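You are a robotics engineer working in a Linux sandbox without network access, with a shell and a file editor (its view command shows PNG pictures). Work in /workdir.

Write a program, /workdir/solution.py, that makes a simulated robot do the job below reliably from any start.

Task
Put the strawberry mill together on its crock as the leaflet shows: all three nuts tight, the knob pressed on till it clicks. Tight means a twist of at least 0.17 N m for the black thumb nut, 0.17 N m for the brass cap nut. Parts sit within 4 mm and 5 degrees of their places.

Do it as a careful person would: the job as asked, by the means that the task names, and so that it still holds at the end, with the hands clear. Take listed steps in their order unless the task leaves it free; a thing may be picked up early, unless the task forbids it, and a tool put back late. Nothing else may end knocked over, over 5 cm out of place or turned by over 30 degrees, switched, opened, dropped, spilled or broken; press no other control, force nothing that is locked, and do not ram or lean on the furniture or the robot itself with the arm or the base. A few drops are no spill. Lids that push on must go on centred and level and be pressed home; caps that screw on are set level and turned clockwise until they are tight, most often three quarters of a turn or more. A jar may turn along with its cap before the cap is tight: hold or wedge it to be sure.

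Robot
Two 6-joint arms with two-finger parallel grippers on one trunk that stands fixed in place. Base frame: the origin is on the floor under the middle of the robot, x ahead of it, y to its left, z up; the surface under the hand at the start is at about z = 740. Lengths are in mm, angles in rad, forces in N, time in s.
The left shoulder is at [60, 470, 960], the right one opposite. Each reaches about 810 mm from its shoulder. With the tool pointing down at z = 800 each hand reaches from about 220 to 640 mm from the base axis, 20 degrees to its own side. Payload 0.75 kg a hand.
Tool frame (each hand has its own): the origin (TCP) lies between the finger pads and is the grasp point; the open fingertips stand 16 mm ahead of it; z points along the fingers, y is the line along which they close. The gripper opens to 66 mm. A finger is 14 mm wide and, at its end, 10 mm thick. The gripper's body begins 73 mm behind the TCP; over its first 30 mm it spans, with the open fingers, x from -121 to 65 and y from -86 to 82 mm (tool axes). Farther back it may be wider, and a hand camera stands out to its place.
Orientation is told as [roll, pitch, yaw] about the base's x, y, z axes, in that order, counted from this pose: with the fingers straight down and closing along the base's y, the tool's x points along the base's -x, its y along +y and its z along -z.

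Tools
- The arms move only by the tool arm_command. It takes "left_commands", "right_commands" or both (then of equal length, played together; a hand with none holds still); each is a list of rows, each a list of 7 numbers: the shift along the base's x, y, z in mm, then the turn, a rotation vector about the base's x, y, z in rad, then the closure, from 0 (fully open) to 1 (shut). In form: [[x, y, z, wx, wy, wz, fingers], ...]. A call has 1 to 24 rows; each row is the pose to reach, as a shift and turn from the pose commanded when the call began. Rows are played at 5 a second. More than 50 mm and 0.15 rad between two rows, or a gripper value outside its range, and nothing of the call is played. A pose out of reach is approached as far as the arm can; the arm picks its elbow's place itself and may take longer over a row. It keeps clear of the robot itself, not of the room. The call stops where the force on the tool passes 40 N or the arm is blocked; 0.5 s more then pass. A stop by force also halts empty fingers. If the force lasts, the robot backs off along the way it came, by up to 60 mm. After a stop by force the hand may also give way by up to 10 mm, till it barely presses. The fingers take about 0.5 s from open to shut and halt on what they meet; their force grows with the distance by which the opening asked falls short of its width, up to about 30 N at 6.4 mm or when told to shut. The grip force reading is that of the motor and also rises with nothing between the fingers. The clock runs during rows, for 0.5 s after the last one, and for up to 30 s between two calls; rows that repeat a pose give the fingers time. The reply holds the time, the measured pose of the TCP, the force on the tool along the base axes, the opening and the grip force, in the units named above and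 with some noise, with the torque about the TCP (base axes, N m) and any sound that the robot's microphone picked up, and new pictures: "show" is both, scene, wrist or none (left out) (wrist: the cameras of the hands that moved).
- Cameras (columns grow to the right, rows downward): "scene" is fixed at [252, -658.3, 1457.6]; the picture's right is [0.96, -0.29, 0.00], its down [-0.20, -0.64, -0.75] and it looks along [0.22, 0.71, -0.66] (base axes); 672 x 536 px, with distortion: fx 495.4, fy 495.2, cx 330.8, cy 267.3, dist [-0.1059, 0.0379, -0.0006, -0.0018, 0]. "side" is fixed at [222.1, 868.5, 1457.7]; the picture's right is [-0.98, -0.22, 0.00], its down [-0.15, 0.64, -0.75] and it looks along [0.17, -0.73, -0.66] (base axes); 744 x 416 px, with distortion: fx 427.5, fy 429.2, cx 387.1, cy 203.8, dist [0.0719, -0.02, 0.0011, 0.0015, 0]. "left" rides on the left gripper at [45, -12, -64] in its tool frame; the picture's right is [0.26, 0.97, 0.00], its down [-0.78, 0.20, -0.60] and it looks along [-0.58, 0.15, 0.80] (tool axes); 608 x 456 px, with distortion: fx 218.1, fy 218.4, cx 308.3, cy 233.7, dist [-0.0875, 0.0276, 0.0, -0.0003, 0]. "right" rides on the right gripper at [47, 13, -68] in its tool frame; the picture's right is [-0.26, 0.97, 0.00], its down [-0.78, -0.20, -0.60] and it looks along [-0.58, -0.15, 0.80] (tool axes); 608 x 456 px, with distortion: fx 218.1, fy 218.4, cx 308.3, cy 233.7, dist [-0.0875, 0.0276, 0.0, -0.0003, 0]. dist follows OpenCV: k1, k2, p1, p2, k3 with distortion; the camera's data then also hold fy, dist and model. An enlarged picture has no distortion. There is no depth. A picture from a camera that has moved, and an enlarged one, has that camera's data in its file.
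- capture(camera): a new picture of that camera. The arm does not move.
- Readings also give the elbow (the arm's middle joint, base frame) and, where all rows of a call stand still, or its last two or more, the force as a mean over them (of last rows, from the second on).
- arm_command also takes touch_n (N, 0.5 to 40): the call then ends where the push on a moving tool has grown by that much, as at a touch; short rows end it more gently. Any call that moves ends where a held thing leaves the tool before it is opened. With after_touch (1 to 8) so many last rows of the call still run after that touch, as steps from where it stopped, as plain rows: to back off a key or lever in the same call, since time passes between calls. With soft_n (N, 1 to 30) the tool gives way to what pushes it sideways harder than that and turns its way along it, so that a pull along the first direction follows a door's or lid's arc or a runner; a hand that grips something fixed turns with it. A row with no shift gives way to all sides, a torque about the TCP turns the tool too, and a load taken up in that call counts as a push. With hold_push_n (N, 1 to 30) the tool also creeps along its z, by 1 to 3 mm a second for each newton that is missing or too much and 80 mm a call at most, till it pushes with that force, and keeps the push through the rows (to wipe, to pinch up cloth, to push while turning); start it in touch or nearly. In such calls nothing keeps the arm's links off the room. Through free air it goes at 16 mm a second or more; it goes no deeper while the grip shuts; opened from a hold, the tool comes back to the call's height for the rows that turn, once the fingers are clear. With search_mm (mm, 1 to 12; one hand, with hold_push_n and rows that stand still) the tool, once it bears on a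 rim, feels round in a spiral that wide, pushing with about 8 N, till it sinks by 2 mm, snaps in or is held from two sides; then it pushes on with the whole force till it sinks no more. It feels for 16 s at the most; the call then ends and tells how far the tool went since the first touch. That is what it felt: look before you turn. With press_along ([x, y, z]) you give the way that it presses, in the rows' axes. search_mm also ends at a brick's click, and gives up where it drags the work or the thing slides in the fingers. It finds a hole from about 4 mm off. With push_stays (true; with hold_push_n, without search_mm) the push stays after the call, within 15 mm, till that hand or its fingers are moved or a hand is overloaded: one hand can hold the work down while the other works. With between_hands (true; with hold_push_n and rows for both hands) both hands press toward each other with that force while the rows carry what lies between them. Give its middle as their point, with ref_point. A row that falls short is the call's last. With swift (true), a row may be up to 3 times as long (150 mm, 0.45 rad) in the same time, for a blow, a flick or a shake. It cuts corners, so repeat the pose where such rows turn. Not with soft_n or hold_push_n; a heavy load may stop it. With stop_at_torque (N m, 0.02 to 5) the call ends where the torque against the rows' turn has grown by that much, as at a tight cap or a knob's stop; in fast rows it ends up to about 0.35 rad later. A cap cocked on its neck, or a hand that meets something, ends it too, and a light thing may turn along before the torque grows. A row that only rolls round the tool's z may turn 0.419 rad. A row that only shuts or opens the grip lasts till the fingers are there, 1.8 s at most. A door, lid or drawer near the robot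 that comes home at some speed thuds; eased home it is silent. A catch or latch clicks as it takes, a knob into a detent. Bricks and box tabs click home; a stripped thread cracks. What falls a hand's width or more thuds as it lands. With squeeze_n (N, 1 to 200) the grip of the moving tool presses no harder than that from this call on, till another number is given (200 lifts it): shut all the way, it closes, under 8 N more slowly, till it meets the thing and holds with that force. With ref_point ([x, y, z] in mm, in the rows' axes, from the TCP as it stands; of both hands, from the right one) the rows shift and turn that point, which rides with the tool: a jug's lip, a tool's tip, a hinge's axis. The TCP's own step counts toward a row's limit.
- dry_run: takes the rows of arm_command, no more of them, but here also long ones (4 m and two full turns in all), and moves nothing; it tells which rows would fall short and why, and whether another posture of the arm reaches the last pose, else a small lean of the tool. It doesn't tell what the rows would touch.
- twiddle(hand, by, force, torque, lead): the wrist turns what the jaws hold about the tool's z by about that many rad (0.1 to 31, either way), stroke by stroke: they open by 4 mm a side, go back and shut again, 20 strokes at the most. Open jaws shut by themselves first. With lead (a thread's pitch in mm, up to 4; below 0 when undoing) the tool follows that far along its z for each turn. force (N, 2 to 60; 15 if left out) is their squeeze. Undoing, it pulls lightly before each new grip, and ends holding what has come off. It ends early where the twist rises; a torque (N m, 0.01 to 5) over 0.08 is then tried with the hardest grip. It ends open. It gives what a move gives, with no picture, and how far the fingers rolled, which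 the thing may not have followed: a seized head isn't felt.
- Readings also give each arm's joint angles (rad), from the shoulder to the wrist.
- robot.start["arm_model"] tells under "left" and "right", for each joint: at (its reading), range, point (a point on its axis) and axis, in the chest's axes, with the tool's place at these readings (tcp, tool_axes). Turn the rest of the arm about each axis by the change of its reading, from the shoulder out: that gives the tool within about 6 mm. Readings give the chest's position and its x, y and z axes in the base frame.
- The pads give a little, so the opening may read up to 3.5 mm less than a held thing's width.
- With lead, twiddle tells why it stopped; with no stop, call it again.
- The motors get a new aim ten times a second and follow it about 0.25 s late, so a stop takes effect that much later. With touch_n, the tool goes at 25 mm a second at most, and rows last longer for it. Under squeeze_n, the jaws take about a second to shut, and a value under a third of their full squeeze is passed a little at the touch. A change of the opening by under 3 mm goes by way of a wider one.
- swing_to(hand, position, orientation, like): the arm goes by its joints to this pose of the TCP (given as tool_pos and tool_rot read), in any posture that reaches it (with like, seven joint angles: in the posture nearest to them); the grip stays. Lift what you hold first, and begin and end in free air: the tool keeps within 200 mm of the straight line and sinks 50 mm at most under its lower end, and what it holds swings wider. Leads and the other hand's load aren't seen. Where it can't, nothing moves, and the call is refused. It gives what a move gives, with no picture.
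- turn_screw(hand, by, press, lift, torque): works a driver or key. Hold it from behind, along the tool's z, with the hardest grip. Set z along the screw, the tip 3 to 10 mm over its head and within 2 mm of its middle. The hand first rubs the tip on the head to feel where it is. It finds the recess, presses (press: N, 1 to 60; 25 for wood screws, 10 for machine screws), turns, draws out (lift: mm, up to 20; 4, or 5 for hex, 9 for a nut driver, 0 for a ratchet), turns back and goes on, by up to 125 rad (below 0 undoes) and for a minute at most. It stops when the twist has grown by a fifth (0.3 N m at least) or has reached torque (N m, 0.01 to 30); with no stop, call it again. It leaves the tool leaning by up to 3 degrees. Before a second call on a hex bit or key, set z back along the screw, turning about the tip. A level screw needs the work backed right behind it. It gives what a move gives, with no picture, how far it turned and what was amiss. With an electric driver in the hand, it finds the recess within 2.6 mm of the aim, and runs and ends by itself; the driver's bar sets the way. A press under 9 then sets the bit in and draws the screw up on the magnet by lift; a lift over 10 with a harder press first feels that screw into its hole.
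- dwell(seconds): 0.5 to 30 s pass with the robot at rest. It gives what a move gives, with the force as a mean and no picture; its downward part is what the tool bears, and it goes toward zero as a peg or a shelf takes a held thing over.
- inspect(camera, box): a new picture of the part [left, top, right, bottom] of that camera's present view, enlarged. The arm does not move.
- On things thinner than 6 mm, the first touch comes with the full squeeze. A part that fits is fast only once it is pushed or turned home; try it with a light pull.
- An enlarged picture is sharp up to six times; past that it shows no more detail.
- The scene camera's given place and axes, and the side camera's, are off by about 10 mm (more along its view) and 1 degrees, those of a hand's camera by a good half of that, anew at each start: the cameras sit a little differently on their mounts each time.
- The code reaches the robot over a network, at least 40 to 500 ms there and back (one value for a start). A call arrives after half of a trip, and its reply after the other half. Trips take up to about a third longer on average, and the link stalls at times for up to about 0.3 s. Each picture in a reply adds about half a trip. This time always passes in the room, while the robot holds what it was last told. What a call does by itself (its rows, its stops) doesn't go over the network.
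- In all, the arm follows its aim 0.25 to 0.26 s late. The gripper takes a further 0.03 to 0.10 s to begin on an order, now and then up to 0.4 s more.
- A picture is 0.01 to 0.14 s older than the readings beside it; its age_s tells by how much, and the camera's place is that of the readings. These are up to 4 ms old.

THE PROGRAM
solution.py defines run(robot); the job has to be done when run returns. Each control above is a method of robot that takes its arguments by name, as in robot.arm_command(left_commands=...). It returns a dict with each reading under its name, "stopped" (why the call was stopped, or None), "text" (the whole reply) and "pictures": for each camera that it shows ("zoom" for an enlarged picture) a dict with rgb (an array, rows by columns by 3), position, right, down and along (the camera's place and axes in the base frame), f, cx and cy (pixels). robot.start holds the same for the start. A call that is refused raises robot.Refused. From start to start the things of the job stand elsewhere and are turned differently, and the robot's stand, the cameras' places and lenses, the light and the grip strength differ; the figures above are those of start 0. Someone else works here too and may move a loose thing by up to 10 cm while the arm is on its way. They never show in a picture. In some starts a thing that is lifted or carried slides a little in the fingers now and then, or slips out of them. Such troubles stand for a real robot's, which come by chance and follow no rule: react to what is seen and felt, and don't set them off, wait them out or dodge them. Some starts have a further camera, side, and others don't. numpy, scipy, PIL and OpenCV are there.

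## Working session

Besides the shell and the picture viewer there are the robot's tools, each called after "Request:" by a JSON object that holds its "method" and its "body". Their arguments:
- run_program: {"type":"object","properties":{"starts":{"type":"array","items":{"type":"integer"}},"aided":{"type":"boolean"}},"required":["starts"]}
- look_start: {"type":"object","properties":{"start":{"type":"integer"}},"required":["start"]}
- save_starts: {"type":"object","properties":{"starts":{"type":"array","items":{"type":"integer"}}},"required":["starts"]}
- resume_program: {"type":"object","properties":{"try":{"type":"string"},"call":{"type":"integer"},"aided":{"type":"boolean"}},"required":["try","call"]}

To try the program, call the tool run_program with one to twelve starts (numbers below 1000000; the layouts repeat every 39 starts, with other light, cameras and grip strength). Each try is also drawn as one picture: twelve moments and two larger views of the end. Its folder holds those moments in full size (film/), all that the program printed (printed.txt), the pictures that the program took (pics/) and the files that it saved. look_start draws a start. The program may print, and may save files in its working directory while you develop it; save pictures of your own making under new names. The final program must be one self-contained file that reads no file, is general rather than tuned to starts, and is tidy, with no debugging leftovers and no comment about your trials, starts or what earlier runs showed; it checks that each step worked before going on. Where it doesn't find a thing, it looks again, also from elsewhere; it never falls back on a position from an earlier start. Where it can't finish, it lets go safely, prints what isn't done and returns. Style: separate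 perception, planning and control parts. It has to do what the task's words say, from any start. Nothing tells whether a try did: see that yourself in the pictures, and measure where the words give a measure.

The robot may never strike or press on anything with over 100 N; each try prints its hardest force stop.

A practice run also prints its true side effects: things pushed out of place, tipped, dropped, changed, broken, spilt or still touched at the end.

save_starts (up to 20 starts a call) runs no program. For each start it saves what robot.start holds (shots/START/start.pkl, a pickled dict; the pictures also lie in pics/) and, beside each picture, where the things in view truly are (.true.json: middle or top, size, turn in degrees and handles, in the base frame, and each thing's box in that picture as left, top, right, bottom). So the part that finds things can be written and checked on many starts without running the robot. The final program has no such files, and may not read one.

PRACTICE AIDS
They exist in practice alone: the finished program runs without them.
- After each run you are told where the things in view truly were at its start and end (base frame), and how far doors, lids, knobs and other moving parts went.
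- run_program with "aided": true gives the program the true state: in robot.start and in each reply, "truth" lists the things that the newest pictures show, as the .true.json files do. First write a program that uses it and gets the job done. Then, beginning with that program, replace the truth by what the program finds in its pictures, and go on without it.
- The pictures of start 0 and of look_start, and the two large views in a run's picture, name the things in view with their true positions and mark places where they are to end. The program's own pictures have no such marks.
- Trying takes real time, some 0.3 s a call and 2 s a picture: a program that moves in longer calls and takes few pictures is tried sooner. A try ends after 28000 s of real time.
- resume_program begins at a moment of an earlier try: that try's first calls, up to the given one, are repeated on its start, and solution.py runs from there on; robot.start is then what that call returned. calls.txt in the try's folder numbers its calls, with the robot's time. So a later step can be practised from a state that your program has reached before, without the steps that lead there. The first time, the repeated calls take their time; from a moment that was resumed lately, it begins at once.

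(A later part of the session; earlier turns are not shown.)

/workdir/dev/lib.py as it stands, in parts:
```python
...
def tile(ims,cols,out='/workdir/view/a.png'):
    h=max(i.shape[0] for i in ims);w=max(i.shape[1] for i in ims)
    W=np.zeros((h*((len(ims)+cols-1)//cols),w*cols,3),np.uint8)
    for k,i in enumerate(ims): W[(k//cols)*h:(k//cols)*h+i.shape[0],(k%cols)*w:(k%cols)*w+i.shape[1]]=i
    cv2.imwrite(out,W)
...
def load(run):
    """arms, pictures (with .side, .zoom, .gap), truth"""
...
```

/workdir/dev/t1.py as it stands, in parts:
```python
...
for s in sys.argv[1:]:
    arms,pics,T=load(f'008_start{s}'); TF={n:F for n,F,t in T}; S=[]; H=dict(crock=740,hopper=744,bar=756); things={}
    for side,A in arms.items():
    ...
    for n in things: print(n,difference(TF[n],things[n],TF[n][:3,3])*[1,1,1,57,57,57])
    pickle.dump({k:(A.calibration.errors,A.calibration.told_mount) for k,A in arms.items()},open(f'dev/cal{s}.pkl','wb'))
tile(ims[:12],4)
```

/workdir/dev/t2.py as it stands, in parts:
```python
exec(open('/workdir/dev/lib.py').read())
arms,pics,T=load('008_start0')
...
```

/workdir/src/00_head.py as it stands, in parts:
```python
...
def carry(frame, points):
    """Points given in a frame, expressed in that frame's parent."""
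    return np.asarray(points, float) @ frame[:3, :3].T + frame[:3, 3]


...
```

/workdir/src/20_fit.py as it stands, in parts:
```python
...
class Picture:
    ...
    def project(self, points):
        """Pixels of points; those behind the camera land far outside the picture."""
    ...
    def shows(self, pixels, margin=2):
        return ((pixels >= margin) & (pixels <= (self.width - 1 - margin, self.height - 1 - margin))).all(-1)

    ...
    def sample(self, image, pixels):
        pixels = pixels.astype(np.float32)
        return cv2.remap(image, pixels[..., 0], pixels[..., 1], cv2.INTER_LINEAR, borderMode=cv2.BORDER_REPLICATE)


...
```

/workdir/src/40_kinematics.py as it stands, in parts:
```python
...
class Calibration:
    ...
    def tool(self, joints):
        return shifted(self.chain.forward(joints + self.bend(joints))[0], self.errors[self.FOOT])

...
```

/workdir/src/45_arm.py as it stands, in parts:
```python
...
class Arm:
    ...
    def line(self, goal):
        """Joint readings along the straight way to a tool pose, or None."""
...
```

View /workdir/view/a.png

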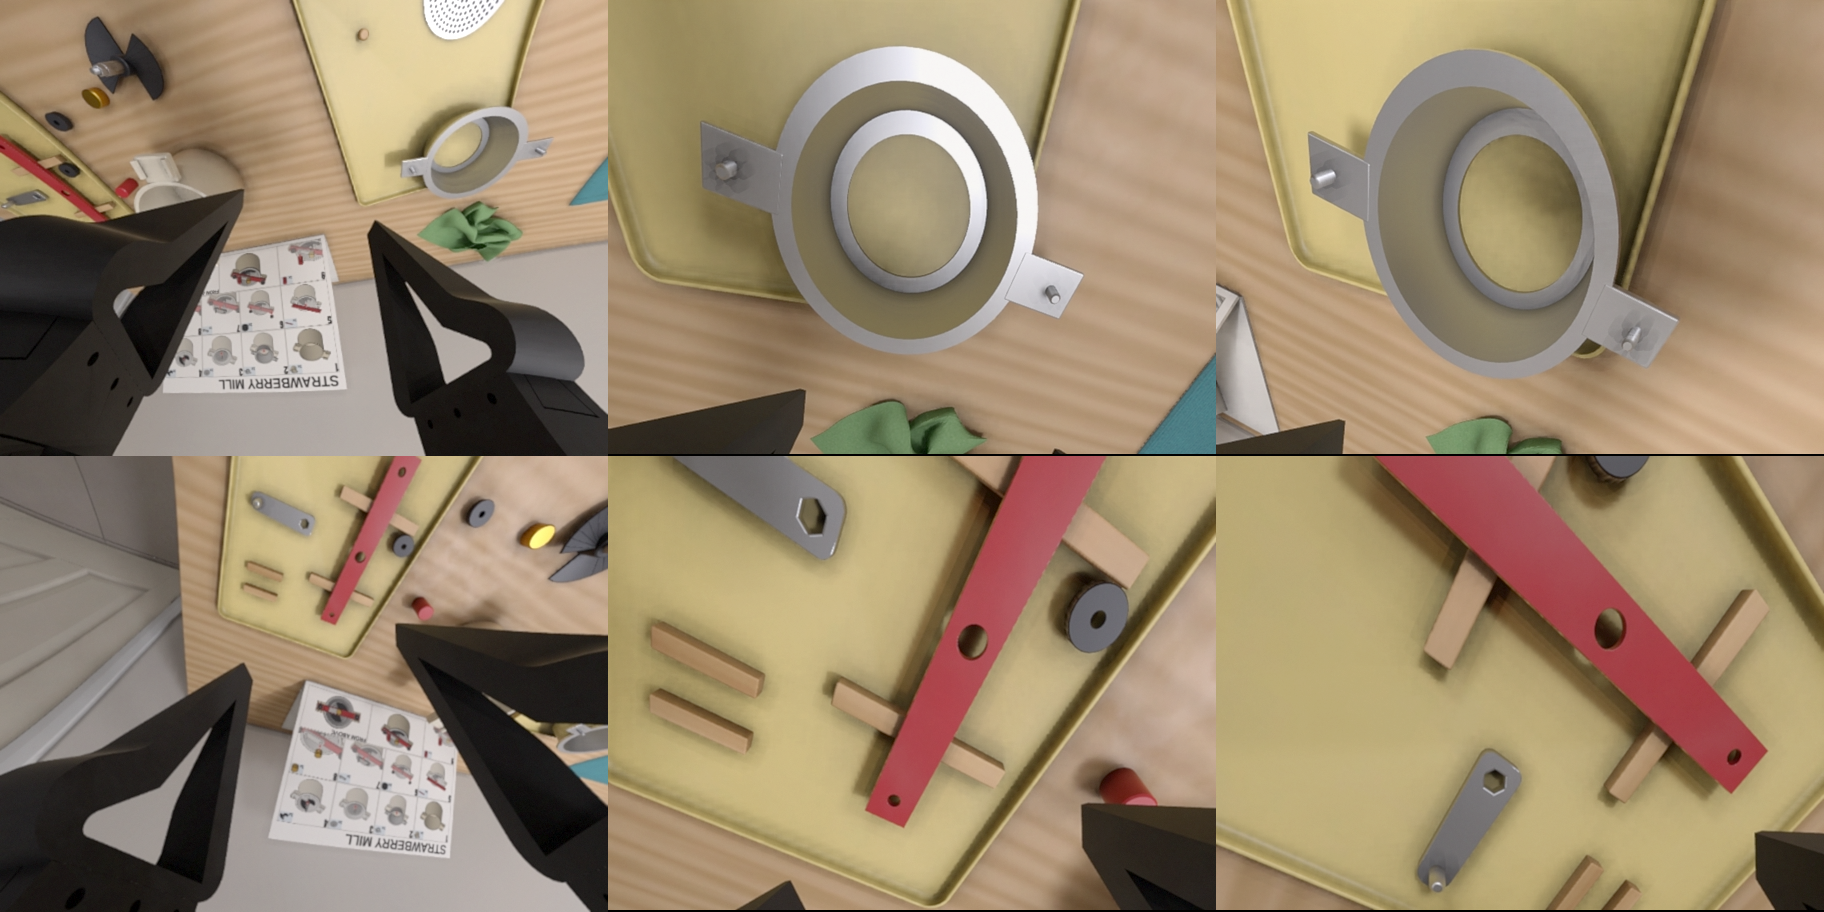

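```bash
cd /workdir; cat > dev/t3.py <<'E'
exec(open('/workdir/dev/lib.py').read())
# ortho view of the trays in the tray's own frame
ims=[]
for s in (0,10):
    arms,pics,T=load(f'008_start{s}'); cal=pickle.load(open(f'dev/cal{s}.pkl','rb'))
    for side,A in arms.items(): A.calibration.errors=cal[side][0]
    for n,F,t in T:
        if n!='tray': continue
        side='left' if t['centre'][1]>0 else 'right'; A=arms[side]
        p=[p for p in pics if p.side==side][1 if side=='left' else 0]
        best=None
        g=np.stack(np.meshgrid(np.arange(-140,140,.5),np.arange(180,-180,-.5),[14.]),-1)[:,:,0]
        acc=[]
        for p in [p for p in pics if p.side==side][:5]:
            p.frame=A.calibration.tool(p.joints)@A.calibration.mount
            px=p.project(carry(F,g)); im=p.sample(p.rgb,px).astype(float); im[~p.shows(px)|((px[...,1]>190)&(im.sum(-1)<150))]=np.nan; acc.append(im)
        im=np.nan_to_num(np.nanmedian(acc,0)).astype(np.uint8)[:,:,::-1].copy()
        for x in range(-120,121,40): cv2.line(im,((x+140)*2,0),((x+140)*2,720),(255,0,0),1); cv2.putText(im,str(x),((x+140)*2,12),0,.4,(0,0,0))
        for y in range(-160,161,40): cv2.line(im,(0,(180-y)*2),(560,(180-y)*2),(255,0,0),1); cv2.putText(im,str(y),(0,(180-y)*2),0,.4,(0,0,0))
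        ims.append(im)
tile(ims[:3]+ims[3:],4)
E
python dev/t3.py 2>&1 | grep -v Warn; python - <<'E'
import pickle
d=pickle.load(open('/workdir/shots/0/start.pkl','rb')); print(d.keys()); print(d['arm_model']['left']['range'])
E
```

```text
  im=np.nan_to_num(np.nanmedian(acc,0)).astype(np.uint8)[:,:,::-1].copy()
dict_keys(['stopped', 'text', 'time', 'left_tool_pos', 'left_tool_rot', 'left_contact_force', 'left_ft_torque', 'left_finger_gap', 'left_finger_force', 'left_joint angles', 'left_elbow', 'right_tool_pos', 'right_tool_rot', 'right_contact_force', 'right_ft_torque', 'right_finger_gap', 'right_finger_force', 'right_joint angles', 'right_elbow', 'chest position', 'chest axes', 'pictures', 'arm_model'])
[[-3.05433, 3.05433], [-1.81514, 1.22173], [0.0, 0.0], [0.03491, 3.10669], [-3.05433, 3.05433], [-1.8326, 2.19911], [-3.05433, 3.05433]]
```

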